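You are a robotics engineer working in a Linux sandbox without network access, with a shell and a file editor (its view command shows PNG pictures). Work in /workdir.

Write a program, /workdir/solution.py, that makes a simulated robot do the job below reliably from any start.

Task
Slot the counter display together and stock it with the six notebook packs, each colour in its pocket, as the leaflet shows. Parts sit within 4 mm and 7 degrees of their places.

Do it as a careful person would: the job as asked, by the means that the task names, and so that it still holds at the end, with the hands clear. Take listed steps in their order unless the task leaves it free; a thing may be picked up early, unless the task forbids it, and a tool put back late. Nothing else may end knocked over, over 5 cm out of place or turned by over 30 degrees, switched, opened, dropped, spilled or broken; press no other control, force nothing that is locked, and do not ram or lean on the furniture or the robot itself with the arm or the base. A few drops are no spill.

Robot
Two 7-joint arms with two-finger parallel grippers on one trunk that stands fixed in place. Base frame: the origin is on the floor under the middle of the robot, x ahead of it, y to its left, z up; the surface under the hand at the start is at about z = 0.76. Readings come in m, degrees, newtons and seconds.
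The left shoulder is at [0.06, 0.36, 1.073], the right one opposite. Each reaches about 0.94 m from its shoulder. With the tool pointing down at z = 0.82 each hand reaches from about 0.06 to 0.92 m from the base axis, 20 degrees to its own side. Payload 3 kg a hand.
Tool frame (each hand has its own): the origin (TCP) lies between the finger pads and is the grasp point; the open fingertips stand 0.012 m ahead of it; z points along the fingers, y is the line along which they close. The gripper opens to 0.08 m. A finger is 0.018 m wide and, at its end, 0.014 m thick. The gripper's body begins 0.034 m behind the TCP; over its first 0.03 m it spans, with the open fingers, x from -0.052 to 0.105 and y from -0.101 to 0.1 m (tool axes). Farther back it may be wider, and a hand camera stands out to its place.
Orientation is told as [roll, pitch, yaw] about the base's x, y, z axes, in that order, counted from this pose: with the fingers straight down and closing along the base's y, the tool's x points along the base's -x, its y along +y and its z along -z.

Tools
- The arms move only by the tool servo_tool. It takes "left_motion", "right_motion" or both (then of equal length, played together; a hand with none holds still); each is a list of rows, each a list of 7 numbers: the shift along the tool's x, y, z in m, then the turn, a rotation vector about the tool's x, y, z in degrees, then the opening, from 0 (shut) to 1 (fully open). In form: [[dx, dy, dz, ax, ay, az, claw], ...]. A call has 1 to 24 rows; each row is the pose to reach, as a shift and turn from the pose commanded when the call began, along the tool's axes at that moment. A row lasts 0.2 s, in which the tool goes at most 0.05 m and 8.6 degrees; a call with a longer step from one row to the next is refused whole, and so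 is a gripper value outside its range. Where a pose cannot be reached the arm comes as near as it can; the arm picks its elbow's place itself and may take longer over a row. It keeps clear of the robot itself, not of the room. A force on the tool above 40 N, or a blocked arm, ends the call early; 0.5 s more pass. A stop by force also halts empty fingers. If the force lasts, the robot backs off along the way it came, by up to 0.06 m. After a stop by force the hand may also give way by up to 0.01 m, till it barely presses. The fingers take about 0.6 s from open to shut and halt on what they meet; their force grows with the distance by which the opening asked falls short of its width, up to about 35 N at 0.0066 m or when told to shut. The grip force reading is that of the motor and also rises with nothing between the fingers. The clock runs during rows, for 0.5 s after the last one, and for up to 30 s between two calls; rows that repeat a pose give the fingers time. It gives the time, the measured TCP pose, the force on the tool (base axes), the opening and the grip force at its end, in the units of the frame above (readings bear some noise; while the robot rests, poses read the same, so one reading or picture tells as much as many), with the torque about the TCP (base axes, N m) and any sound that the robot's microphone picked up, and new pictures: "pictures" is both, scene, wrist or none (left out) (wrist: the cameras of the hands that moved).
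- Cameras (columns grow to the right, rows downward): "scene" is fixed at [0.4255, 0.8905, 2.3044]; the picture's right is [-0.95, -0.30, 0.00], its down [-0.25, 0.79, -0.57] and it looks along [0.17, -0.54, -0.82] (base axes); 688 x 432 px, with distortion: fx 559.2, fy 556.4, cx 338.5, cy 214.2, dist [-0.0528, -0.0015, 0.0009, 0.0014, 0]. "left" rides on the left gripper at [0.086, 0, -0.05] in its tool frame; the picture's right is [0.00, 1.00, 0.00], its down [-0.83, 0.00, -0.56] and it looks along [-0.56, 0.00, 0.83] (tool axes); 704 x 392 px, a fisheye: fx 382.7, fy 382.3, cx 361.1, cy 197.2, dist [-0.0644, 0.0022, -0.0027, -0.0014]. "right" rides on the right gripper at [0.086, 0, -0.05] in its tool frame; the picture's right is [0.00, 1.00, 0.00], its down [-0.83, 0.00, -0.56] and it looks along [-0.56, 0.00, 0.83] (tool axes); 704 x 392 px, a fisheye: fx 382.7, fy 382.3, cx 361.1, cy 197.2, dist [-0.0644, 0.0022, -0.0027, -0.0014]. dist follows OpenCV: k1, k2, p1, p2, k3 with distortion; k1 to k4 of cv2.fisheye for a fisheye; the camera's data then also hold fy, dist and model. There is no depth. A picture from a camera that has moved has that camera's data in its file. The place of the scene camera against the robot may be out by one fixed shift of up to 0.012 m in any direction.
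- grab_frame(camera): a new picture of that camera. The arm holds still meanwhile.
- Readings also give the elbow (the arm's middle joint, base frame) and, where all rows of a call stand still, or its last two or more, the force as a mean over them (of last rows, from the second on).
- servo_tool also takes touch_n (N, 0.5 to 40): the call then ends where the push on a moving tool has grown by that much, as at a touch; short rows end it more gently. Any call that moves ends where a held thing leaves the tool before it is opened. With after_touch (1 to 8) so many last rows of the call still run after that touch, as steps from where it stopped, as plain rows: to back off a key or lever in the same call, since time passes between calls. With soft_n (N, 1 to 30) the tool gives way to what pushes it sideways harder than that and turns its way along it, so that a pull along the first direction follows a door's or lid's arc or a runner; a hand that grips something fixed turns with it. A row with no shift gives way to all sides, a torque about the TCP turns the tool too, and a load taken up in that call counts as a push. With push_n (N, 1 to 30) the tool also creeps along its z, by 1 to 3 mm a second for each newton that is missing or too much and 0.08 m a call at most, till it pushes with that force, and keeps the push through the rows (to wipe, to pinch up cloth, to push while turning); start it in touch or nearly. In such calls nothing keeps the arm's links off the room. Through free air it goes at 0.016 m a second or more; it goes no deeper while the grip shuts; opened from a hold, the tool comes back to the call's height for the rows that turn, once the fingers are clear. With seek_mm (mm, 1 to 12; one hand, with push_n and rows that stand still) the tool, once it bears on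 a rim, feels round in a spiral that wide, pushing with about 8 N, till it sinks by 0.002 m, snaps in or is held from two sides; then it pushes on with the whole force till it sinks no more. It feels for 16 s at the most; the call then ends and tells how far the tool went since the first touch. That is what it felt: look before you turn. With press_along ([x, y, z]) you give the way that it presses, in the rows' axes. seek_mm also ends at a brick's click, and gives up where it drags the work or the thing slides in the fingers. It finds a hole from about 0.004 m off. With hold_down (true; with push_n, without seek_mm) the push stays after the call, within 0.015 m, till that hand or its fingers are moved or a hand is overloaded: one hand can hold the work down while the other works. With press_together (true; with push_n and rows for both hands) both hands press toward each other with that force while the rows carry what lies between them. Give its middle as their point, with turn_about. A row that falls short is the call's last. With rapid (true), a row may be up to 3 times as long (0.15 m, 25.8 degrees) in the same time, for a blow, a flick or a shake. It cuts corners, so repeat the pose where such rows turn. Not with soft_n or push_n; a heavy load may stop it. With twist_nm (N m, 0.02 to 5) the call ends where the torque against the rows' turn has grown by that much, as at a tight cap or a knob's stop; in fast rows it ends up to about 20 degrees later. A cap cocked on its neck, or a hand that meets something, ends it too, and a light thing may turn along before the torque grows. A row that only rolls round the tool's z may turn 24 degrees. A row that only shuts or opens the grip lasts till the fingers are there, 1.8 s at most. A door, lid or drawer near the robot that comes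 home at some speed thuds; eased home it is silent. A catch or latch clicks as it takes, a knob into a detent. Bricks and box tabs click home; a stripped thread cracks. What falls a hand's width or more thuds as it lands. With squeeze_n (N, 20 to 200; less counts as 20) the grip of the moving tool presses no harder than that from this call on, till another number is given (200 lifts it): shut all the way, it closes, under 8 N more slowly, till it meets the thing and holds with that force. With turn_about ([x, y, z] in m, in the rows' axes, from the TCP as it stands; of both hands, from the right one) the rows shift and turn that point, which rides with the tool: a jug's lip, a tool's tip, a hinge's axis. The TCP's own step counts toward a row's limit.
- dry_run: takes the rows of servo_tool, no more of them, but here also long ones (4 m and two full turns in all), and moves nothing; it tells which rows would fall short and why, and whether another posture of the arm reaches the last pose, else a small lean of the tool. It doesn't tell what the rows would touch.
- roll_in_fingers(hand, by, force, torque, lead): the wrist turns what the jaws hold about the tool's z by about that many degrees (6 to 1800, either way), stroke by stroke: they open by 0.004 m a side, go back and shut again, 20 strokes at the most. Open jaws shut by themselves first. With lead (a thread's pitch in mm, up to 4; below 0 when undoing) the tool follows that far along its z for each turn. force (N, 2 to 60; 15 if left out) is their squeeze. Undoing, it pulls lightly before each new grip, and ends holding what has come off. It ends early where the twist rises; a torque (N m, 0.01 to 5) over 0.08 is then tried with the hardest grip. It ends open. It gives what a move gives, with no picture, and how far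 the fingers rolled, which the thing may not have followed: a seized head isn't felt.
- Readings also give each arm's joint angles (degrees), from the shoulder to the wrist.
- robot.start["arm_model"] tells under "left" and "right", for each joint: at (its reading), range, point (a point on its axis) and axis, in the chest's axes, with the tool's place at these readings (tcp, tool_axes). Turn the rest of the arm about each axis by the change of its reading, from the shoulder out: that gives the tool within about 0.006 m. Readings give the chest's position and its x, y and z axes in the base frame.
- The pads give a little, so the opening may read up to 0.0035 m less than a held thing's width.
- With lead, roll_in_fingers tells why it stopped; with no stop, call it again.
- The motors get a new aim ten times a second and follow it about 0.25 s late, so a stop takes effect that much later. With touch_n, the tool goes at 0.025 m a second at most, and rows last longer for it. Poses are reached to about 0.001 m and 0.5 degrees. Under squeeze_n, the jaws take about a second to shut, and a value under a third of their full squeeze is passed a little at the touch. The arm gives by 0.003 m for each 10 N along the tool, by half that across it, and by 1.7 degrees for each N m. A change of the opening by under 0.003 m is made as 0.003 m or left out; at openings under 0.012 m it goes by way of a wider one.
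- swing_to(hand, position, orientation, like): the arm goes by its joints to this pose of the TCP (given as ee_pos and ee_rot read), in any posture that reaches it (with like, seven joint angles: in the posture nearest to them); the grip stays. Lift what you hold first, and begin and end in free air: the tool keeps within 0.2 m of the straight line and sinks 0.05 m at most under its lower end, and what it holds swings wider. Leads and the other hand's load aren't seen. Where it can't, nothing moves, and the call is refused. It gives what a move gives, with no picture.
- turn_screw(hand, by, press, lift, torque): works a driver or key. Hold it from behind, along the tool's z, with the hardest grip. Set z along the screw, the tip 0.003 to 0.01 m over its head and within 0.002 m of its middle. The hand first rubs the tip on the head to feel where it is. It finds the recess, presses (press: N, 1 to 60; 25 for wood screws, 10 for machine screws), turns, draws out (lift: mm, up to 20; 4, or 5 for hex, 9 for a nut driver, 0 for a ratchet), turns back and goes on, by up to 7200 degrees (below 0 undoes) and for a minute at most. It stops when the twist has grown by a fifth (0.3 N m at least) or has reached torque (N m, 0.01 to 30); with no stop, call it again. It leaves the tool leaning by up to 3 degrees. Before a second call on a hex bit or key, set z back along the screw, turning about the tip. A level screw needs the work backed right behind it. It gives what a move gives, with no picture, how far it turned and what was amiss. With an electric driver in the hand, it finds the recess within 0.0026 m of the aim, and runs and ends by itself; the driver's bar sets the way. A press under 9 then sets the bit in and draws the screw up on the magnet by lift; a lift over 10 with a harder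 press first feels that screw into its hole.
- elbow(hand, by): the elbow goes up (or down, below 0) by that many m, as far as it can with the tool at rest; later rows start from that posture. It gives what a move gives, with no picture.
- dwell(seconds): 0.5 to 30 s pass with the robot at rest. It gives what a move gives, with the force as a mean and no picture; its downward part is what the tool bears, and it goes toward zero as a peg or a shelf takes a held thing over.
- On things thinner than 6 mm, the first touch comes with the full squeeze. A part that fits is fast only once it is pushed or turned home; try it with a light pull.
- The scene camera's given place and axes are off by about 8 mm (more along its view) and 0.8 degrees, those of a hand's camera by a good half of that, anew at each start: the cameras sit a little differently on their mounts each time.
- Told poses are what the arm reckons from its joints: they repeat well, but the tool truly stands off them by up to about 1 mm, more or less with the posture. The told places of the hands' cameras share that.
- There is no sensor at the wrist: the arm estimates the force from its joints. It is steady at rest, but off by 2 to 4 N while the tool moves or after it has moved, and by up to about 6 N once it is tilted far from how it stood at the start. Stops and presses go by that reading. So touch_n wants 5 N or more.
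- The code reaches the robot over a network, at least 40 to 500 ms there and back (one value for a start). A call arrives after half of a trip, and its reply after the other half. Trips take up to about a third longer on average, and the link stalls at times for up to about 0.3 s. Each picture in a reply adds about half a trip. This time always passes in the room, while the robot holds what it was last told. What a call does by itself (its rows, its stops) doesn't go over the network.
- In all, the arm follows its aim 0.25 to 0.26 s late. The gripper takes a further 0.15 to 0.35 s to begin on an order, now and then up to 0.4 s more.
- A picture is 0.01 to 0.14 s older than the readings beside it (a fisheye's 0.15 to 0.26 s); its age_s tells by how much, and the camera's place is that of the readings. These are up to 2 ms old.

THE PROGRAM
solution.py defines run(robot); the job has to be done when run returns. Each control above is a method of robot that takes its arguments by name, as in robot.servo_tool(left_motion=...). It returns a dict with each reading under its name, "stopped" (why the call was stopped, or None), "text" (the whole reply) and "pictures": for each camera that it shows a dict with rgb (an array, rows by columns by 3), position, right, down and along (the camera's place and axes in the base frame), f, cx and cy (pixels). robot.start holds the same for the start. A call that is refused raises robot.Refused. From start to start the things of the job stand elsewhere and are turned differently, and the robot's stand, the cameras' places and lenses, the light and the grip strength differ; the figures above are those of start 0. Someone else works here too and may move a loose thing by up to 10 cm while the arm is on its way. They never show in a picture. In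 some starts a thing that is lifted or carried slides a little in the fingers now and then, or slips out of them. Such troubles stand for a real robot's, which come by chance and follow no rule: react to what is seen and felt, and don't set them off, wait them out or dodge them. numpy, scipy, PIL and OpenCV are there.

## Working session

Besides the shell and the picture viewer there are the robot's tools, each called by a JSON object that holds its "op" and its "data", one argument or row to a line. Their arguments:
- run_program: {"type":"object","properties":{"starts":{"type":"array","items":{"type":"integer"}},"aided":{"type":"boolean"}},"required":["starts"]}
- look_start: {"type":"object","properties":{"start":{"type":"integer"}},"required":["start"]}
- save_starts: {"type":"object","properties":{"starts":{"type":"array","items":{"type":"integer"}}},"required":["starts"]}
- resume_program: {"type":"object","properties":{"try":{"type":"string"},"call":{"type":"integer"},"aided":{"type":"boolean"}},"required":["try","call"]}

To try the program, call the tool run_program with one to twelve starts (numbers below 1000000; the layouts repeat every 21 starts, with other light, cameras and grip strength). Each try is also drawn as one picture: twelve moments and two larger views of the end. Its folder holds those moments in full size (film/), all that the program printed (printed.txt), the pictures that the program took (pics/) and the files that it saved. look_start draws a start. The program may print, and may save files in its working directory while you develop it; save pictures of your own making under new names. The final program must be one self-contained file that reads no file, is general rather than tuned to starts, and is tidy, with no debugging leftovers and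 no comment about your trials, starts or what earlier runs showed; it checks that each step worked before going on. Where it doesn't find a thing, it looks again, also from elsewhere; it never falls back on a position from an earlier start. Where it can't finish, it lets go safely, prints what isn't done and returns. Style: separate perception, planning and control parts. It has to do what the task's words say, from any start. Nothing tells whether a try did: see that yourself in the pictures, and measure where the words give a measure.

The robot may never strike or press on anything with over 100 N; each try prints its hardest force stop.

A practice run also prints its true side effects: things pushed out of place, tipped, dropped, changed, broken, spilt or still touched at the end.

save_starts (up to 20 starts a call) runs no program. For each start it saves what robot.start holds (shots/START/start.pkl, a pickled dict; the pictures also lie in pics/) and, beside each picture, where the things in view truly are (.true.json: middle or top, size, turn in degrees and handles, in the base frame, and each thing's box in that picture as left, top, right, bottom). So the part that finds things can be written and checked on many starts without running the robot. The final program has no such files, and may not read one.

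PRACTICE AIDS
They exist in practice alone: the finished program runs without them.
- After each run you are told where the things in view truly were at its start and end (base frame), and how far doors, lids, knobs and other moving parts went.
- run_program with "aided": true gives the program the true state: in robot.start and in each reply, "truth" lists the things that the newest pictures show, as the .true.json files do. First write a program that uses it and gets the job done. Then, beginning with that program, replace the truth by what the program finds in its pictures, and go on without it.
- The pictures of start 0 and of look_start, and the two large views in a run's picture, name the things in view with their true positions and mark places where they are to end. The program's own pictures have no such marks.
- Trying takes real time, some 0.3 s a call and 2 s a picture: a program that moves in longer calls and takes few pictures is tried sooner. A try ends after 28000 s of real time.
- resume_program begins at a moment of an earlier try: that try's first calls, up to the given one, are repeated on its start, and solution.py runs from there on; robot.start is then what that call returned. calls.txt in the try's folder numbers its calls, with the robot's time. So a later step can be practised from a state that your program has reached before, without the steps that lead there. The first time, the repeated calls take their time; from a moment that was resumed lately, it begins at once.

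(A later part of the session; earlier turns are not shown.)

{"op": "run_program", "data": {
  "starts": [32,35,42,48,44,47]
}}

```text
start 32: the program ran to its end; ended at 1991 s after 1012 calls; force stops 5, the hardest at 48 N; side effects: none; picture: runs/038_start32/film.png
truly, at the start (base frame, m): display plinth middle [0.808, -0.111, 0.773], turned 93.0 degrees; stepped side panel middle [0.782, 0.231, 0.842], turned -92.0 degrees; stepped side panel middle [0.822, 0.229, 0.842], turned -92.0 degrees; stepped side panel middle [0.862, 0.228, 0.842], turned -92.0 degrees; price board middle [0.622, 0.226, 0.788], turned -92.0 degrees; low cross board middle [0.702, 0.224, 0.803], turned -92.0 degrees; high cross board middle [0.742, 0.223, 0.818], turned -92.0 degrees; tall cross board middle [0.902, 0.218, 0.833], turned -92.0 degrees; low riser middle [0.654, -0.058, 0.775], turned 88.0 degrees; low riser middle [0.542, 0.038, 0.775], turned -16.0 degrees; tall riser middle [0.587, -0.308, 0.79], turned 66.0 degrees; tall riser middle [0.624, -0.162, 0.79], turned 9.0 degrees; blue notebook pack middle [0.73, -0.474, 0.839], turned -91.0 degrees; orange notebook pack middle [0.792, -0.345, 0.839], turned -91.0 degrees; red notebook pack middle [0.672, -0.343, 0.839], turned -91.0 degrees; green notebook pack middle [0.79, -0.475, 0.839], turned -91.0 degrees
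truly, at the end (base frame, m): display plinth middle [0.511, -0.09, 0.773], turned -91.0 degrees; stepped side panel middle [0.504, 0.021, 0.844], turned -1.0 degrees; stepped side panel middle [0.502, -0.089, 0.844], turned -1.0 degrees; stepped side panel middle [0.499, -0.199, 0.844], turned -1.0 degrees; price board middle [0.445, -0.088, 0.808], turned -91.0 degrees; low cross board middle [0.483, -0.089, 0.823], turned -91.0 degrees; high cross board middle [0.521, -0.089, 0.838], turned -91.0 degrees; tall cross board middle [0.559, -0.09, 0.853], turned -91.0 degrees; blue notebook pack middle [0.467, -0.035, 0.859], turned -91.0 degrees; orange notebook pack middle [0.463, -0.144, 0.859], turned -91.0 degrees; red notebook pack middle [0.503, -0.035, 0.889], turned -91.0 degrees; green notebook pack middle [0.501, -0.145, 0.889], turned -91.0 degrees; pink notebook pack middle [0.54, -0.033, 0.919], turned -91.0 degrees; purple notebook pack middle [0.539, -0.143, 0.919], turned -91.0 degrees; forked post middle [0.587, -0.036, 0.895], turned -1.0 degrees; forked post middle [0.585, -0.146, 0.895], turned -2.0 degrees
The display is built and stocked.
[1008 1978.7]   part header True (-1.43 -0.16 -0.00 | -0.14 0.28 0.18) sup 0.85

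start 35: the program ran to its end; ended at 2322 s after 1194 calls; force stops 0; side effects: none; picture: runs/038_start35/film.png
truly, at the start (base frame, m): display plinth middle [0.796, 0.044, 0.773], turned -77.0 degrees; stepped side panel middle [0.773, 0.368, 0.842], turned -89.0 degrees; stepped side panel middle [0.813, 0.369, 0.842], turned -89.0 degrees; stepped side panel middle [0.853, 0.37, 0.842], turned -89.0 degrees; price board middle [0.613, 0.355, 0.788], turned -89.0 degrees; low cross board middle [0.693, 0.357, 0.803], turned -89.0 degrees; high cross board middle [0.733, 0.358, 0.818], turned -89.0 degrees; tall cross board middle [0.893, 0.362, 0.833], turned -89.0 degrees; low riser middle [0.503, -0.081, 0.775], turned -63.0 degrees; low riser middle [0.598, -0.03, 0.775], turned -63.0 degrees; tall riser middle [0.598, 0.085, 0.79], turned -177.0 degrees; tall riser middle [0.56, -0.309, 0.79], turned 109.0 degrees; blue notebook pack middle [0.716, -0.32, 0.839], turned -92.0 degrees; orange notebook pack middle [0.781, -0.192, 0.839], turned -92.0 degrees; red notebook pack middle [0.661, -0.187, 0.839], turned -92.0 degrees; green notebook pack middle [0.776, -0.322, 0.839], turned -92.0 degrees
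truly, at the end (base frame, m): display plinth middle [0.519, 0.05, 0.773], turned -90.0 degrees; stepped side panel middle [0.508, 0.16, 0.844], turned 0.0 degrees; stepped side panel middle [0.509, 0.05, 0.844], turned 0.0 degrees; stepped side panel middle [0.51, -0.06, 0.844], turned 1.0 degrees; price board middle [0.452, 0.049, 0.808], turned -90.0 degrees; low cross board middle [0.489, 0.05, 0.823], turned -90.0 degrees; high cross board middle [0.528, 0.05, 0.839], turned -90.0 degrees; tall cross board middle [0.566, 0.051, 0.854], turned -90.0 degrees; blue notebook pack middle [0.471, 0.103, 0.859], turned -90.0 degrees; orange notebook pack middle [0.471, -0.006, 0.859], turned -90.0 degrees; red notebook pack middle [0.51, 0.104, 0.889], turned -91.0 degrees; green notebook pack middle [0.509, -0.007, 0.889], turned -90.0 degrees; pink notebook pack middle [0.548, 0.104, 0.919], turned -90.0 degrees; purple notebook pack middle [0.546, -0.008, 0.919], turned -90.0 degrees; forked post middle [0.592, 0.105, 0.895], turned -89.0 degrees; forked post middle [0.593, -0.004, 0.895], turned 0.0 degrees
Trying again: the right hand has lost what it held.
Trying again: the right hand was stopped in row 7 (right hand): the held thing left the tool; the commanded pose is now the measured one.
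Trying again: the right hand has lost what it held.
Trying again: the right hand has lost what it held.
solution.py:2974: UserWarning: Gimbal lock detected. Setting third angle to zero since it is not possible to uniquely determine all angles.
  if after: after(self, ctx, r, *a, **k)
Trying again: the left hand has lost what it held.
solution.py:2983: UserWarning: Gimbal lock detected. Setting third angle to zero since it is not possible to uniquely determine all angles.
  _wrap(Table, 'find_lost', lambda s, v, p, near: _dump(_S['job'], 'lost'), lambda s, c, r, views, p, near: (_log('  FOUND' if r else '  NOT FOUND', p.name, len(views), _fmt(p.pose), 'rel', _rel(s, p), 'sup %.2f' % support(views, [p], s.scene())), _save('lost ' + p.name, views, [p], s.scene(), True)))
Trying again: the header does not go in.
Trying again: the header does not go in.
Trying again: the header does not go in.
Trying again: the header does not go in.
Trying again: the header does not go in.
Trying again: the header does not go in.
Giving up: the header does not go in. Not in place: header.
[1190 2309.2]   lower 37.0 left 3.0

start 42: the program ran to its end; ended at 2188 s after 941 calls; force stops 4, the hardest at 40 N; side effects: none; picture: runs/038_start42/film.png
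truly, at the start (base frame, m): display plinth middle [0.747, -0.062, 0.773], turned 136.0 degrees; stepped side panel middle [0.78, 0.274, 0.842], turned -90.0 degrees; stepped side panel middle [0.82, 0.274, 0.842], turned -90.0 degrees; stepped side panel middle [0.86, 0.274, 0.842], turned -90.0 degrees; price board middle [0.62, 0.265, 0.788], turned -90.0 degrees; low cross board middle [0.7, 0.265, 0.803], turned -90.0 degrees; high cross board middle [0.74, 0.265, 0.818], turned -90.0 degrees; tall cross board middle [0.9, 0.265, 0.833], turned -90.0 degrees; low riser middle [0.542, 0.264, 0.775], turned 112.0 degrees; low riser middle [0.481, 0.075, 0.775], turned 63.0 degrees; tall riser middle [0.506, -0.312, 0.79], turned -153.0 degrees; tall riser middle [0.435, -0.107, 0.79], turned -162.0 degrees; blue notebook pack middle [0.756, -0.438, 0.839], turned -85.0 degrees; orange notebook pack middle [0.804, -0.303, 0.839], turned -85.0 degrees; red notebook pack middle [0.684, -0.314, 0.839], turned -85.0 degrees; green notebook pack middle [0.816, -0.432, 0.839], turned -85.0 degrees
truly, at the end (base frame, m): display plinth middle [0.516, -0.05, 0.773], turned -91.0 degrees; stepped side panel middle [0.509, 0.061, 0.844], turned -1.0 degrees; stepped side panel middle [0.506, -0.049, 0.844], turned -1.0 degrees; stepped side panel middle [0.503, -0.16, 0.844], turned -1.0 degrees; price board middle [0.449, -0.048, 0.808], turned -92.0 degrees; low cross board middle [0.487, -0.049, 0.823], turned -92.0 degrees; high cross board middle [0.525, -0.05, 0.838], turned -92.0 degrees; tall cross board middle [0.564, -0.05, 0.853], turned -91.0 degrees; blue notebook pack middle [0.472, 0.005, 0.859], turned -92.0 degrees; orange notebook pack middle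 [0.466, -0.104, 0.859], turned -92.0 degrees; red notebook pack middle [0.508, 0.005, 0.889], turned -92.0 degrees; green notebook pack middle [0.506, -0.108, 0.889], turned -92.0 degrees; pink notebook pack middle [0.546, 0.004, 0.919], turned -91.0 degrees; purple notebook pack middle [0.543, -0.106, 0.919], turned -92.0 degrees; forked post middle [0.592, 0.004, 0.896], turned -1.0 degrees; forked post middle [0.589, -0.106, 0.895], turned -2.0 degrees
Trying again: the left hand has lost what it held.
Trying again: the left hand has lost what it held.
The display is built and stocked.
[ 937 2173.4]   part header True (-0.60 1.12 -0.54 | 0.89 0.64 -0.06) sup 0.88

start 48: the program ran to its end; ended at 280 s after 115 calls; force stops 1, the hardest at 40 N; side effects: show riser2 is still touched; picture: runs/038_start48/film.png
truly, at the start (base frame, m): display plinth middle [0.771, -0.084, 0.773], turned -117.0 degrees; stepped side panel middle [0.781, 0.25, 0.842], turned -84.0 degrees; stepped side panel middle [0.821, 0.254, 0.842], turned -84.0 degrees; stepped side panel middle [0.861, 0.259, 0.842], turned -84.0 degrees; price board middle [0.623, 0.224, 0.788], turned -84.0 degrees; low cross board middle [0.702, 0.233, 0.803], turned -84.0 degrees; high cross board middle [0.742, 0.237, 0.818], turned -84.0 degrees; tall cross board middle [0.901, 0.254, 0.833], turned -84.0 degrees; low riser middle [0.439, 0.104, 0.775], turned -169.0 degrees; low riser middle [0.521, -0.026, 0.775], turned 63.0 degrees; tall riser middle [0.532, -0.282, 0.79], turned 172.0 degrees; tall riser middle [0.488, -0.464, 0.79], turned -54.0 degrees; blue notebook pack middle [0.759, -0.488, 0.839], turned -85.0 degrees; orange notebook pack middle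 [0.808, -0.354, 0.839], turned -85.0 degrees; red notebook pack middle [0.689, -0.364, 0.839], turned -85.0 degrees; green notebook pack middle [0.819, -0.483, 0.839], turned -85.0 degrees
truly, at the end (base frame, m): display plinth middle [0.476, -0.101, 0.773], turned -93.0 degrees; stepped side panel middle [0.781, 0.25, 0.842], turned -84.0 degrees; stepped side panel middle [0.821, 0.254, 0.842], turned -84.0 degrees; stepped side panel middle [0.861, 0.259, 0.842], turned -84.0 degrees; price board middle [0.623, 0.224, 0.788], turned -84.0 degrees; low cross board middle [0.702, 0.233, 0.803], turned -84.0 degrees; high cross board middle [0.742, 0.237, 0.818], turned -84.0 degrees; tall cross board middle [0.901, 0.254, 0.833], turned -84.0 degrees; low riser middle [0.442, 0.16, 0.775], turned -180.0 degrees; low riser middle [0.493, 0.26, 0.775], turned 0.0 degrees; tall riser middle [0.564, -0.392, 0.825], turned 90.0 degrees; tall riser middle [0.488, -0.464, 0.79], turned -54.0 degrees; blue notebook pack middle [0.759, -0.488, 0.839], turned -85.0 degrees; orange notebook pack middle [0.808, -0.354, 0.839], turned -85.0 degrees; red notebook pack middle [0.689, -0.364, 0.839], turned -85.0 degrees; green notebook pack middle [0.819, -0.483, 0.839], turned -85.0 degrees
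form._rotation.Rotation.from_matrix
ValueError: Non-positive determinant (left-handed or null coordinate frame) in rotation matrix 0: [[ 0.1264  0.     -0.992 ]

start 44: the program ran to its end; ended at 1782 s after 881 calls; force stops 3, the hardest at 40 N; side effects: none; picture: runs/038_start44/film.png
truly, at the start (base frame, m): display plinth middle [0.783, -0.077, 0.773], turned 85.0 degrees; stepped side panel middle [0.766, 0.264, 0.842], turned -95.0 degrees; stepped side panel middle [0.805, 0.261, 0.842], turned -95.0 degrees; stepped side panel middle [0.845, 0.257, 0.842], turned -95.0 degrees; price board middle [0.606, 0.271, 0.788], turned -95.0 degrees; low cross board middle [0.685, 0.263, 0.803], turned -95.0 degrees; high cross board middle [0.725, 0.259, 0.818], turned -95.0 degrees; tall cross board middle [0.884, 0.244, 0.833], turned -95.0 degrees; low riser middle [0.442, 0.211, 0.775], turned 89.0 degrees; low riser middle [0.532, -0.013, 0.775], turned 137.0 degrees; tall riser middle [0.528, -0.176, 0.79], turned 6.0 degrees; tall riser middle [0.502, -0.308, 0.79], turned 87.0 degrees; blue notebook pack middle [0.71, -0.453, 0.839], turned -91.0 degrees; orange notebook pack middle [0.772, -0.324, 0.839], turned -91.0 degrees; red notebook pack middle [0.652, -0.322, 0.839], turned -91.0 degrees; green notebook pack middle [0.77, -0.454, 0.839], turned -91.0 degrees
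truly, at the end (base frame, m): display plinth middle [0.512, -0.06, 0.773], turned -89.0 degrees; stepped side panel middle [0.501, 0.05, 0.844], turned 1.0 degrees; stepped side panel middle [0.503, -0.06, 0.844], turned 1.0 degrees; stepped side panel middle [0.504, -0.17, 0.844], turned 1.0 degrees; price board middle [0.446, -0.061, 0.809], turned -89.0 degrees; low cross board middle [0.484, -0.06, 0.823], turned -89.0 degrees; high cross board middle [0.521, -0.06, 0.839], turned -89.0 degrees; tall cross board middle [0.56, -0.059, 0.854], turned -89.0 degrees; tall riser middle [0.541, -0.115, 0.816], turned -89.0 degrees; blue notebook pack middle [0.466, -0.005, 0.859], turned -89.0 degrees; orange notebook pack middle [0.466, -0.115, 0.859], turned -89.0 degrees; red notebook pack middle [0.502, -0.007, 0.889], turned -89.0 degrees; green notebook pack middle [0.505, -0.115, 0.889], turned -90.0 degrees; pink notebook pack middle [0.541, -0.006, 0.919], turned -90.0 degrees; purple notebook pack middle [0.649, -0.342, 0.801], turned -148.0 degrees; forked post middle [0.879, -0.337, 0.891], turned 12.0 degrees
Trying again: the left hand has lost what it held.
Trying again: the left hand was stopped in row 1 (left hand): the held thing left the tool; the commanded pose is now the measured one.
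Trying again: the left hand has lost what it held.
Trying again: the left hand has lost what it held.
Trying again: the right hand was stopped in row 13 (right hand): the held thing left the tool; the commanded pose is now the measured one.
Trying again: the right hand has lost what it held.
Trying again: the purple pack cannot be gripped where it is.
Trying again: the purple pack cannot be gripped where it is.
Trying again: the purple pack cannot be gripped where it is.
Trying again: the purple pack cannot be gripped where it is.
Giving up: the purple pack cannot be gripped where it is. Not in place: purple pack, post, post, header.
[ 879 1774.5]   Trouble: the purple pack cannot be gripped where it is

start 47: the program ran to its end; ended at 2532 s after 1484 calls; force stops 3, the hardest at 40 N; side effects: none; picture: runs/038_start47/film.png
truly, at the start (base frame, m): display plinth middle [0.76, -0.041, 0.773], turned -2.0 degrees; stepped side panel middle [0.787, 0.345, 0.842], turned -81.0 degrees; stepped side panel middle [0.826, 0.351, 0.842], turned -81.0 degrees; stepped side panel middle [0.866, 0.357, 0.842], turned -81.0 degrees; price board middle [0.63, 0.312, 0.788], turned -81.0 degrees; low cross board middle [0.709, 0.324, 0.803], turned -81.0 degrees; high cross board middle [0.749, 0.33, 0.818], turned -81.0 degrees; tall cross board middle [0.907, 0.355, 0.833], turned -81.0 degrees; low riser middle [0.423, 0.194, 0.775], turned 13.0 degrees; low riser middle [0.593, -0.221, 0.775], turned 64.0 degrees; tall riser middle [0.516, 0.028, 0.79], turned -176.0 degrees; tall riser middle [0.47, -0.376, 0.79], turned 51.0 degrees; blue notebook pack middle [0.742, -0.389, 0.839], turned -93.0 degrees; orange notebook pack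 middle [0.808, -0.262, 0.839], turned -93.0 degrees; red notebook pack middle [0.688, -0.257, 0.839], turned -93.0 degrees; green notebook pack middle [0.802, -0.392, 0.839], turned -93.0 degrees
truly, at the end (base frame, m): display plinth middle [0.513, 0.018, 0.773], turned -87.0 degrees; stepped side panel middle [0.498, 0.127, 0.845], turned 3.0 degrees; stepped side panel middle [0.503, 0.019, 0.845], turned 3.0 degrees; stepped side panel middle [0.51, -0.09, 0.853], turned 2.0 degrees; price board middle [0.451, 0.018, 0.838], turned -84.0 degrees; low cross board middle [0.491, 0.549, 0.798], turned 2.0 degrees; high cross board middle [0.677, 0.32, 0.818], turned -81.0 degrees; tall cross board middle [0.835, 0.343, 0.833], turned -81.0 degrees; low riser middle [0.39, 0.283, 0.775], turned 89.0 degrees; low riser middle [0.391, -0.289, 0.775], turned -89.0 degrees; tall riser middle [0.465, 0.434, 0.79], turned -90.0 degrees; tall riser middle [0.47, -0.376, 0.79], turned 51.0 degrees; blue notebook pack middle [0.742, -0.389, 0.839], turned -93.0 degrees; orange notebook pack middle [0.808, -0.262, 0.839], turned -93.0 degrees; red notebook pack middle [0.688, -0.257, 0.839], turned -93.0 degrees; green notebook pack middle [0.802, -0.392, 0.839], turned -93.0 degrees
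Trying again: the price board does not go in.
solution.py:2974: UserWarning: Gimbal lock detected. Setting third angle to zero since it is not possible to uniquely determine all angles.
  if after: after(self, ctx, r, *a, **k)
Trying again: the price board has slid in the fingers.
Trying again: the price board has slid in the fingers.
Trying again: the low board has slid in the fingers.
Trying again: the low board has slid in the fingers.
Trying again: the low board has slid in the fingers.
Trying again: the low board has slid in the fingers.
Trying again: the low board does not go in.
Trying again: the low board has slid in the fingers.
Giving up: the low board has slid in the fingers. Not in place: low board, high board, tall board, low riser, low riser, tall riser, tall riser, blue pack, orange pack, red pack, green pack, pink pack, purple pack, post, post, header.
[1480 2521.7]   lower 37.0 left 3.5
```

```bash
cd /workdir; ls; wc -l src/*.py; ls runs | tail -30; grep -n -A25 "EXC" runs/038_start48/log.txt | head -60
```

```text
build.py
dev
pics
runs
shots
solution.py
src
src_026
src_027
src_028
src_029a
src_030
src_031
src_038
start0
v
   440 src/a_model.py
   447 src/b_perception.py
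   251 src/bb_search.py
   206 src/bc_table.py
   687 src/c_planning.py
   132 src/d_control.py
   760 src/e_job.py
  2923 total
028_start27
028_start29
028_start30
029_start26
030_start26
031_start32
031_start35
031_start38
031_start42
031_start44
031_start47
031_start48
032_start32
033_start47
034_start47
035_start32
035_start35
035_start38
035_start42
035_start44
035_start47
035_start48
036_start42
037_start38
038_start32
038_start35
038_start42
038_start44
038_start47
038_start48
66:[ 115  279.9] EXC 1, in bring_plinth
67-  File "solution.py", line 2581, in carry_plinth
68-  File "solution.py", line 2539, in clear_away
69-  File "solution.py", line 2407, in pick
70-  File "solution.py", line 2379, in hand_over
71-  File "solution.py", line 2213, in go
72-  File "solution.py", line 1504, in route
73-  File "solution.py", line 1504, in <genexpr>
74-  File "solution.py", line 1434, in leg
75-  File "solution.py", line 80, in gap_between
76-  File "solution.py", line 49, in pose_step
77-  File "scipy/spatial/transform/_rotation.pyx", line 1143, in scipy.spatial.transform._rotation.Rotation.from_matrix
78-ValueError: Non-positive determinant (left-handed or null coordinate frame) in rotation matrix 0: [[ 0.1264  0.     -0.992 ]
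79-[ 115  279.9] end; cpu 69
```

```bash
cd /workdir; cat src/a_model.py
```

```text
"""Builds the counter display and stocks it, step by step as its leaflet shows.

Parts of this file:
  MODEL       shapes of the kit, of its racks and of the hands; the leaflet's places
  PERCEPTION  finds those shapes in the hand cameras' pictures
  PLANNING    reach, clearance, routes, grasps and the building site
  CONTROL     moves the arms and the fingers
  JOB         the leaflet's steps, each one checked before the next
"""
import copy
import functools
import itertools
from contextlib import suppress

import cv2
import numpy as np
from scipy.optimize import linear_sum_assignment
from scipy.spatial.transform import Rotation

# ======================================================================================
# MODEL
# A thing's frame: origin in the middle of its foot, x to the right, y to the back, z up.
# Lengths are in m and angles in degrees.
# ======================================================================================

TABLE_Z = 0.76
HANDS = ("left", "right")
EX, EY, EZ = np.eye(3)


def pose(position=(0, 0, 0), yaw=0.0, pitch=0.0, roll=0.0):
    matrix = np.eye(4)
    matrix[:3, :3] = Rotation.from_euler("xyz", [roll, pitch, yaw], degrees=True).as_matrix()
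    matrix[:3, 3] = position
    return matrix


def step_pose(step):
    """The pose(s) of a shift and a rotation vector, given as six numbers."""
    step = np.asarray(step, float)
    matrix = np.zeros(step.shape[:-1] + (4, 4))
    matrix[..., :3, :3] = Rotation.from_rotvec(step[..., 3:], degrees=True).as_matrix()
    matrix[..., :3, 3] = step[..., :3]
    matrix[..., 3, 3] = 1
    return matrix


def pose_step(matrix):
    return np.r_[matrix[:3, 3], Rotation.from_matrix(matrix[:3, :3]).as_rotvec(degrees=True)]


def inverse(matrix):
    result = np.eye(4)
    result[:3, :3] = matrix[:3, :3].T
    result[:3, 3] = -matrix[:3, :3].T @ matrix[:3, 3]
    return result


def rigid(matrix):
    """The pose, rid of the rounding errors that products of poses gather."""
    result, turn = matrix.copy(), matrix[:3, :3]
    result[:3, :3] = 1.5 * turn - 0.5 * turn @ turn.T @ turn
    return result


def apply(matrix, points):
    return np.asarray(points) @ matrix[:3, :3].T + matrix[:3, 3]


def raised(matrix, height):
    return pose((0, 0, height)) @ matrix


def blend(start, end, share):
    return start @ step_pose(pose_step(inverse(start) @ end) * share)


def gap_between(first, second):
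    """Distance and angle between two poses."""
    step = pose_step(inverse(first) @ second)
    return np.linalg.norm(step[:3]), np.linalg.norm(step[3:])


def yaw_of(matrix):
    return np.degrees(np.arctan2(matrix[1, 0], matrix[0, 0]))


def wrap(angle, period=360.0):
    return (angle + period / 2) % period - period / 2


def unit(vector):
    vector = np.asarray(vector, float)
    return vector / np.maximum(np.linalg.norm(vector, axis=-1, keepdims=True), 1e-12)


class Shape:
    """Boxes that fill a thing, and points along its edges with the two faces that meet there."""

    SPACING = 0.004

    def __init__(self):
        self.lows, self.highs = np.zeros((0, 3)), np.zeros((0, 3))
        self.edges = np.zeros((0, 6, 3))  # point, direction, then normal and breadth of each face
        self.lines = []                   # the two ends of each edge

    @property
    def size(self):
        return self.highs.max(0) - self.lows.min(0)

    @property
    def middle(self):
        return (self.highs.max(0) + self.lows.min(0)) / 2

    @property
    def corners(self):
        return np.array([corner for ends in zip(self.lows, self.highs) for corner in itertools.product(*zip(*ends))])

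    def fill(self, low, high):
        self.lows, self.highs = np.vstack([self.lows, low]), np.vstack([self.highs, high])
        return self

    def edge(self, start, end, *faces):
        start, end = np.asarray(start, float), np.asarray(end, float)
        count = max(1, round(np.linalg.norm(end - start) / self.SPACING))
        rows = np.tile([start, unit(end - start), *faces], (count, 1, 1))
        rows[:, 0] += np.outer((np.arange(count) + 0.5) / count, end - start)
        self.edges = np.concatenate([self.edges, rows])
        self.lines.append((start, end))

    def box(self, low, high, along=(0, 1, 2), foot=True):
        """A box with its edges along the given axes."""
        ends, size, axes = np.array([low, high], float), np.subtract(high, low), np.eye(3)
        for axis in along:
            a, b = [i for i in range(3) if i != axis]
            for i, j in itertools.product((0, 1), repeat=2):
                if b == 2 and j == 0 and not foot:
                    continue
                start = ends[0].copy()
                start[a], start[b] = ends[i, a], ends[j, b]
                out_a, out_b = axes[a] * (2 * i - 1), axes[b] * (2 * j - 1)
                self.edge(start, start + axes[axis] * size[axis],
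                          out_a, -out_b * size[b], out_b, -out_a * size[a])
        return self.fill(low, high)

    def block(self, x, y, top, bottom=0.0, at=(0, 0), **options):
        return self.box([at[0] - x / 2, at[1] - y / 2, bottom],
                        [at[0] + x / 2, at[1] + y / 2, top], **options)

    def recess(self, at, x, y, top, depth):
        """The rim of a slot or hole in a top face."""
        for out, half, run in ((EX, x / 2, EY * y / 2), (EY, y / 2, EX * x / 2)):
            for side in (-1, 1):
                middle = np.array([*at, top]) + side * half * out
                self.edge(middle - run, middle + run, EZ, side * out * 0.015, -side * out, -EZ * depth)

    def plate(self, outline, thickness):
        """A flat part in the x-z plane; the outline runs anticlockwise."""
        corners = np.array([[x, 0, z] for x, z in outline])
        sides = np.roll(corners, -1, 0) - corners
        outs, half = unit(np.cross(EY, sides)), EY * thickness / 2
        for i, (corner, side, out) in enumerate(zip(corners, sides, outs)):
            if np.linalg.norm(side) > 0.003:
                for face in (-1, 1):
                    self.edge(corner + face * half, corner + side + face * half,
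                              face * EY, -out * 0.02, out, -face * 2 * half)
            if unit(sides[i - 1]) @ out > 0.3:
                self.edge(corner - half, corner + half, out, side, outs[i - 1], -sides[i - 1])
        return self


PLATE = 0.004                                   # thickness of panels and boards
PLINTH_TOP, SLOT_DEPTH = 0.026, 0.018
SLOT_X, SLOT_Y = (-0.11, 0.0, 0.11), -0.0105
HOLE_X, HOLE_Y = (-0.055, 0.055), 0.0745
NOTCH_AT = (-0.0567, -0.0189, 0.0189, 0.0567)   # along a panel, from its low end
NOTCH_ENTRY = 0.0265                            # how high a board is when it enters the notches
BOARD_HEIGHT = {"price board": 0.045, "low board": 0.075, "high board": 0.105, "tall board": 0.135}
POST_SIDE, POST_LENGTH, POST_SLOT = 0.014, 0.2555, 0.025
PACK_THICKNESS = 0.029
RACK_FLOOR = 0.006


def plinth_shape():
    shape = Shape().block(0.27, 0.193, PLINTH_TOP)
    for x in SLOT_X:
        shape.recess((x, SLOT_Y), 0.0046, 0.1412, PLINTH_TOP, SLOT_DEPTH)
    for x in HOLE_X:
        shape.recess((x, HOLE_Y), 0.0148, 0.0148, PLINTH_TOP, SLOT_DEPTH)
    return shape


def panel_shape():
    shape, flat, notch, bevel, t = Shape(), 0.0133, 0.0024, 0.0018, PLATE / 2
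    outline = [(-0.07, bevel), (-0.07 + bevel, 0), (0.07 - bevel, 0), (0.07, bevel)]
    for at, height in reversed(list(zip(NOTCH_AT, BOARD_HEIGHT.values()))):
        top = height + SLOT_DEPTH
        outline += [(at + flat, top), (at + notch + bevel, top), (at + notch, top - bevel),
                    (at + notch, top - 0.028), (at - notch, top - 0.028), (at - notch, top - bevel),
                    (at - notch - bevel, top), (at - flat, top)]
        shape.fill([at - flat, -t, 0], [at - notch, t, top])
        shape.fill([at - notch, -t, 0], [at + notch, t, top - 0.028])
        shape.fill([at + notch, -t, 0], [at + flat, t, top])
        if at < NOTCH_AT[-1]:
            shape.fill([at + flat, -t, 0], [at + flat + 0.0056, t, top + 0.007])
            shape.fill([at + flat + 0.0056, -t, 0], [at + flat + 0.0112, t, top + 0.022])
    return shape.plate(outline, PLATE)


def board_shape(height, slots=SLOT_X):
    shape, slot, bevel, t, deep = Shape(), 0.0024, 0.0018, PLATE / 2, height - 0.0275
    outline, left = [(-0.125, height), (-0.125, 0)], -0.125
    for x in slots:
        outline += [(x - slot - bevel, 0), (x - slot, bevel), (x - slot, deep),
                    (x + slot, deep), (x + slot, bevel), (x + slot + bevel, 0)]
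        shape.fill([left, -t, 0], [x - slot, t, height])
        shape.fill([x - slot, -t, deep], [x + slot, t, height])
        left = x + slot
    shape.fill([left, -t, 0], [0.125, t, height])
    return shape.plate(outline + [(0.125, 0), (0.125, height)], PLATE)


def post_shape():
    """Its slot runs along its y."""
    half, slot, bevel, top, floor = POST_SIDE / 2, 0.0024, 0.0012, POST_LENGTH, POST_LENGTH - POST_SLOT
    side = [(half, 0), (half, top), (slot + bevel, top), (slot, top - bevel), (slot, floor)]
    shape = Shape().plate(side + [(-x, z) for x, z in reversed(side)], POST_SIDE)
    shape.fill([-half, -half, 0], [half, half, floor])
    return shape.fill([-half, -half, floor], [-slot, half, top]).fill([slot, -half, floor], [half, half, top])


def pack_shape():
    tray = Shape().block(0.1, 0.03, 0.034)
    return tray.block(0.09, PACK_THICKNESS, 0.147, 0.034, foot=False)


def board_rack_shape():
    shape = Shape().block(0.2, 0.297, RACK_FLOOR, along=(1,))
    for row, side in itertools.product(range(8), (-1, 1)):
        shape.block(0.2, 0.006, 0.022, RACK_FLOOR, (0, -0.14 + 0.04 * row + side * 0.0055), foot=False)
    return shape


def pack_rack_shape():
    shape = Shape().block(0.252, 0.166, RACK_FLOOR, along=(1,))
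    for y, side in itertools.product((-0.06, 0, 0.06), (-1, 1)):
        shape.block(0.252, 0.006, 0.026, RACK_FLOOR, (0, y + side * 0.02), foot=False)
    return shape


SHAPES = {
    "plinth": plinth_shape(),
    "panel": panel_shape(),
    **{name: board_shape(height) for name, height in BOARD_HEIGHT.items()},
    "header": board_shape(0.075, ()),
    "low riser": Shape().block(0.101, 0.03, 0.03),
    "tall riser": Shape().block(0.101, 0.03, 0.06),
    "pack": pack_shape(),
    "post": post_shape(),
    "board rack": board_rack_shape(),
    "pack rack": pack_rack_shape(),
    "post stand": Shape().block(0.15, 0.06, 0.005, foot=False).block(0.15, 0.04, 0.0335, 0.005, foot=False),
}

# Colours as (red - green, blue - green) over the sum, after balancing on the table.
COLOURS = {
    "white": (0.0, -0.01), "wood": (0.11, -0.11), "yellow": (0.12, -0.38), "navy": (-0.10, 0.30),
    "red": (0.52, 0.0), "pink": (0.28, 0.12), "purple": (0.32, 0.23), "blue": (-0.28, 0.29),
    "green": (-0.42, -0.33), "orange": (0.30, -0.29),
}
PRINTED = {"header": 0.0, "price board": -0.125}    # from where on their fronts bear red words
KIND_COLOUR = {"panel": "navy", "header": "yellow", "pack": "white", **dict.fromkeys(BOARD_HEIGHT, "white")}

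# The leaflet's pockets, by rows from the front, each as (left, right).
POCKETS = (("blue", "orange"), ("red", "green"), ("pink", "purple"))
POCKET_FLOOR = (0.0, 0.03, 0.06)
# No finger fits into a pocket beside a part, so these are let go from up to this high over its floor.
POCKETED = {"low riser": 0.103, "tall riser": 0.123, "pack": 0.014}
# A part that has slid in the fingers may be let go higher still, while its place already guides it.
GUIDED = {**dict.fromkeys(BOARD_HEIGHT, 0.02), "pack": 0.02}

# What the racks hold, and where.
BOARD_RACK = [(kind, pose((-0.009 * (kind == "panel"), -0.14 + 0.04 * row, RACK_FLOOR)))
              for row, kind in enumerate(("price board", "header", "low board", "high board",
                                          "panel", "panel", "panel", "tall board"))]
PACK_RACK = [("pack", pose((x, y, RACK_FLOOR))) for y in (-0.06, 0, 0.06) for x in (-0.065, 0.065)]
POST_STAND = [("post", pose((x, 0, 0.004), yaw=90)) for x in (-0.04, 0.04)]
MOST_LEAN = {"board rack": 4.2, "post stand": 1.4}      # of the parts that stand loosely in them


def panel_place(x):
    return pose((x, SLOT_Y, PLINTH_TOP - SLOT_DEPTH), yaw=90)


def board_place(kind):
    return pose((0, SLOT_Y + NOTCH_AT[list(BOARD_HEIGHT).index(kind)], PLINTH_TOP))


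def pocket_place(row, side, height=0.0):
    y = SLOT_Y + (NOTCH_AT[row] + NOTCH_AT[row + 1]) / 2
    return pose(((-0.055, 0.055)[side], y, PLINTH_TOP + height))


def post_place(x):
    return pose((x, HOLE_Y, PLINTH_TOP - SLOT_DEPTH), yaw=90)


HEADER_PLACE = pose((0, HOLE_Y, PLINTH_TOP - SLOT_DEPTH + POST_LENGTH - POST_SLOT))


class Step:
    """One of the leaflet's steps: the name of a part and its place on the plinth, later the part itself."""

    def __init__(self, name, place):
        self.name, self.place, self.part = name, place, None


def leaflet():
    steps = [Step("panel", panel_place(x)) for x in SLOT_X]
    steps += [Step(kind, board_place(kind)) for kind in BOARD_HEIGHT]
    steps += [Step(kind, pocket_place(row, side)) for row, kind in ((1, "low riser"), (2, "tall riser"))
              for side in (0, 1)]
    steps += [Step(f"{colour} pack", pocket_place(row, side, POCKET_FLOOR[row]))
              for row, colours in enumerate(POCKETS) for side, colour in enumerate(colours)]
    return steps + [Step("post", post_place(x)) for x in HOLE_X] + [Step("header", HEADER_PLACE)]


class Body:
    """A thing in the room, where it is believed to be."""

    def __init__(self, kind, place, shape=None):
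        self.kind, self.pose = kind, place
        self.shape = shape or SHAPES[kind]
        self.colour = KIND_COLOUR.get(kind, "wood")
        self.name = kind
        self.snags = []                 # grips that did not work
        self.misses = 0                 # how often it did not go into its place
        self.homes = []                 # poses that it may fall into
        self.reversible = kind == "post" or "riser" in kind

    @property
    def middle(self):
        return apply(self.pose, self.shape.middle)


TABLE = Body("table", pose((0, 0, TABLE_Z)), Shape().fill([0.3, -1.5, -0.1], [1.5, 1.5, 0]))


def half_turns(shape):
    """The turns that bring a shape's bounding box onto itself."""
    middle = pose(shape.middle)
    rolls = range(0, 360, 90 if abs(shape.size[1] - shape.size[2]) < 1e-6 else 180)
    return [middle @ pose(yaw=yaw, roll=roll) @ inverse(middle) for roll in rolls for yaw in (0, 180)]


def same_outline(shape):
    """The turns that bring a shape onto itself."""
    corners = shape.corners
    return [turn for turn in half_turns(shape)
            if np.abs(apply(turn, corners)[:, None] - corners).max(2).min(1).max() < 0.0005]


def turns_of(part):
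    """The turns that a part may have in its place."""
    return same_outline(part.shape) if part.reversible else [np.eye(4)]


def turned_like(part, place):
    """The part's pose in that place, the way round that it is now."""
    return max((place @ turn for turn in turns_of(part)), key=lambda turned: np.sum(turned[:3, :3] * part.pose[:3, :3]))


def come_to_rest(shape, place):
    """The pose on the table that a thing tips into from this one."""
    up = place[:3, np.argmax(np.abs(place[2, :3]) / shape.size)]
    turn = Rotation.align_vectors([EZ], [up * np.sign(up[2])])[0].as_rotvec(degrees=True)
    middle = pose(apply(place, shape.middle))
    place = middle @ step_pose([0, 0, 0, *turn]) @ inverse(middle) @ place
    return raised(place, TABLE_Z - apply(place, shape.corners)[:, 2].min())


def stood_up(place):
    """The pose of a part that leans a little, set upright on its foot. Other poses stay."""
    return pose(place[:3, 3], yaw_of(place)) if place[2, 2] > np.cos(np.radians(7)) else place


def as_gripped(part):
    """The pose in which a part is gripped: the fingers set a leaning plate upright on their way in."""
    return stood_up(part.pose) if part.shape.size[1] == PLATE else part.pose


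def leans(part):
    return part.pose[2, 2] < np.cos(np.radians(1.2))


def loaded(kind, contents=()):
    """A thing that stands on the table, followed by the things that it holds."""
    return [Body(kind, np.eye(4)), *(Body(part, place) for part, place in contents)]


def move_bodies(bodies, motion):
    for body in bodies:
        body.pose = rigid(motion @ body.pose)


def place_bodies(bodies, place):
    """Puts the first body at the place, and takes the others along."""
    move_bodies(bodies, place @ inverse(bodies[0].pose))


FULL_OPENING, FINGER_TIP = 0.08, 0.012


def finger_shape(opening):
    shape = Shape()
    for side in (-1, 1):
        for x, inner, outer, z0, z1 in ((0.009, 0, 0.017, 0.003, FINGER_TIP),
                                        (0.0095, 0, 0.021, -0.009, 0.003),
                                        (0.0105, 0.002, 0.0265, -0.034, -0.009)):
            y0, y1 = sorted((side * (opening / 2 + inner), side * (opening / 2 + outer)))
            shape.fill([-x, y0, z0], [x, y1, z1])
    return shape


PALM = (Shape()
        .fill([-0.021, -0.102, -0.05], [0.021, 0.102, -0.034])
        .fill([-0.032, -0.104, -0.105], [0.032, 0.104, -0.05])
        .fill([-0.053, -0.04, -0.075], [-0.028, 0.04, -0.034])
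        .fill([0.03, -0.015, -0.1], [0.07, 0.015, -0.055])
        .fill([0.065, -0.025, -0.075], [0.106, 0.025, -0.034])
        .fill([-0.05, -0.05, -0.28], [0.05, 0.05, -0.105]))


LOWER_ARM = (Shape()                            # from the wrist, with y toward the other arm
             .fill([-0.055, -0.06, -0.36], [0.055, 0.06, 0.1])
             .fill([-0.05, 0.06, -0.2], [0.05, 0.13, 0.055]))


def hand_bodies(tool, opening):
    return [Body("fingers", tool, finger_shape(opening)), Body("palm", tool, PALM)]
```

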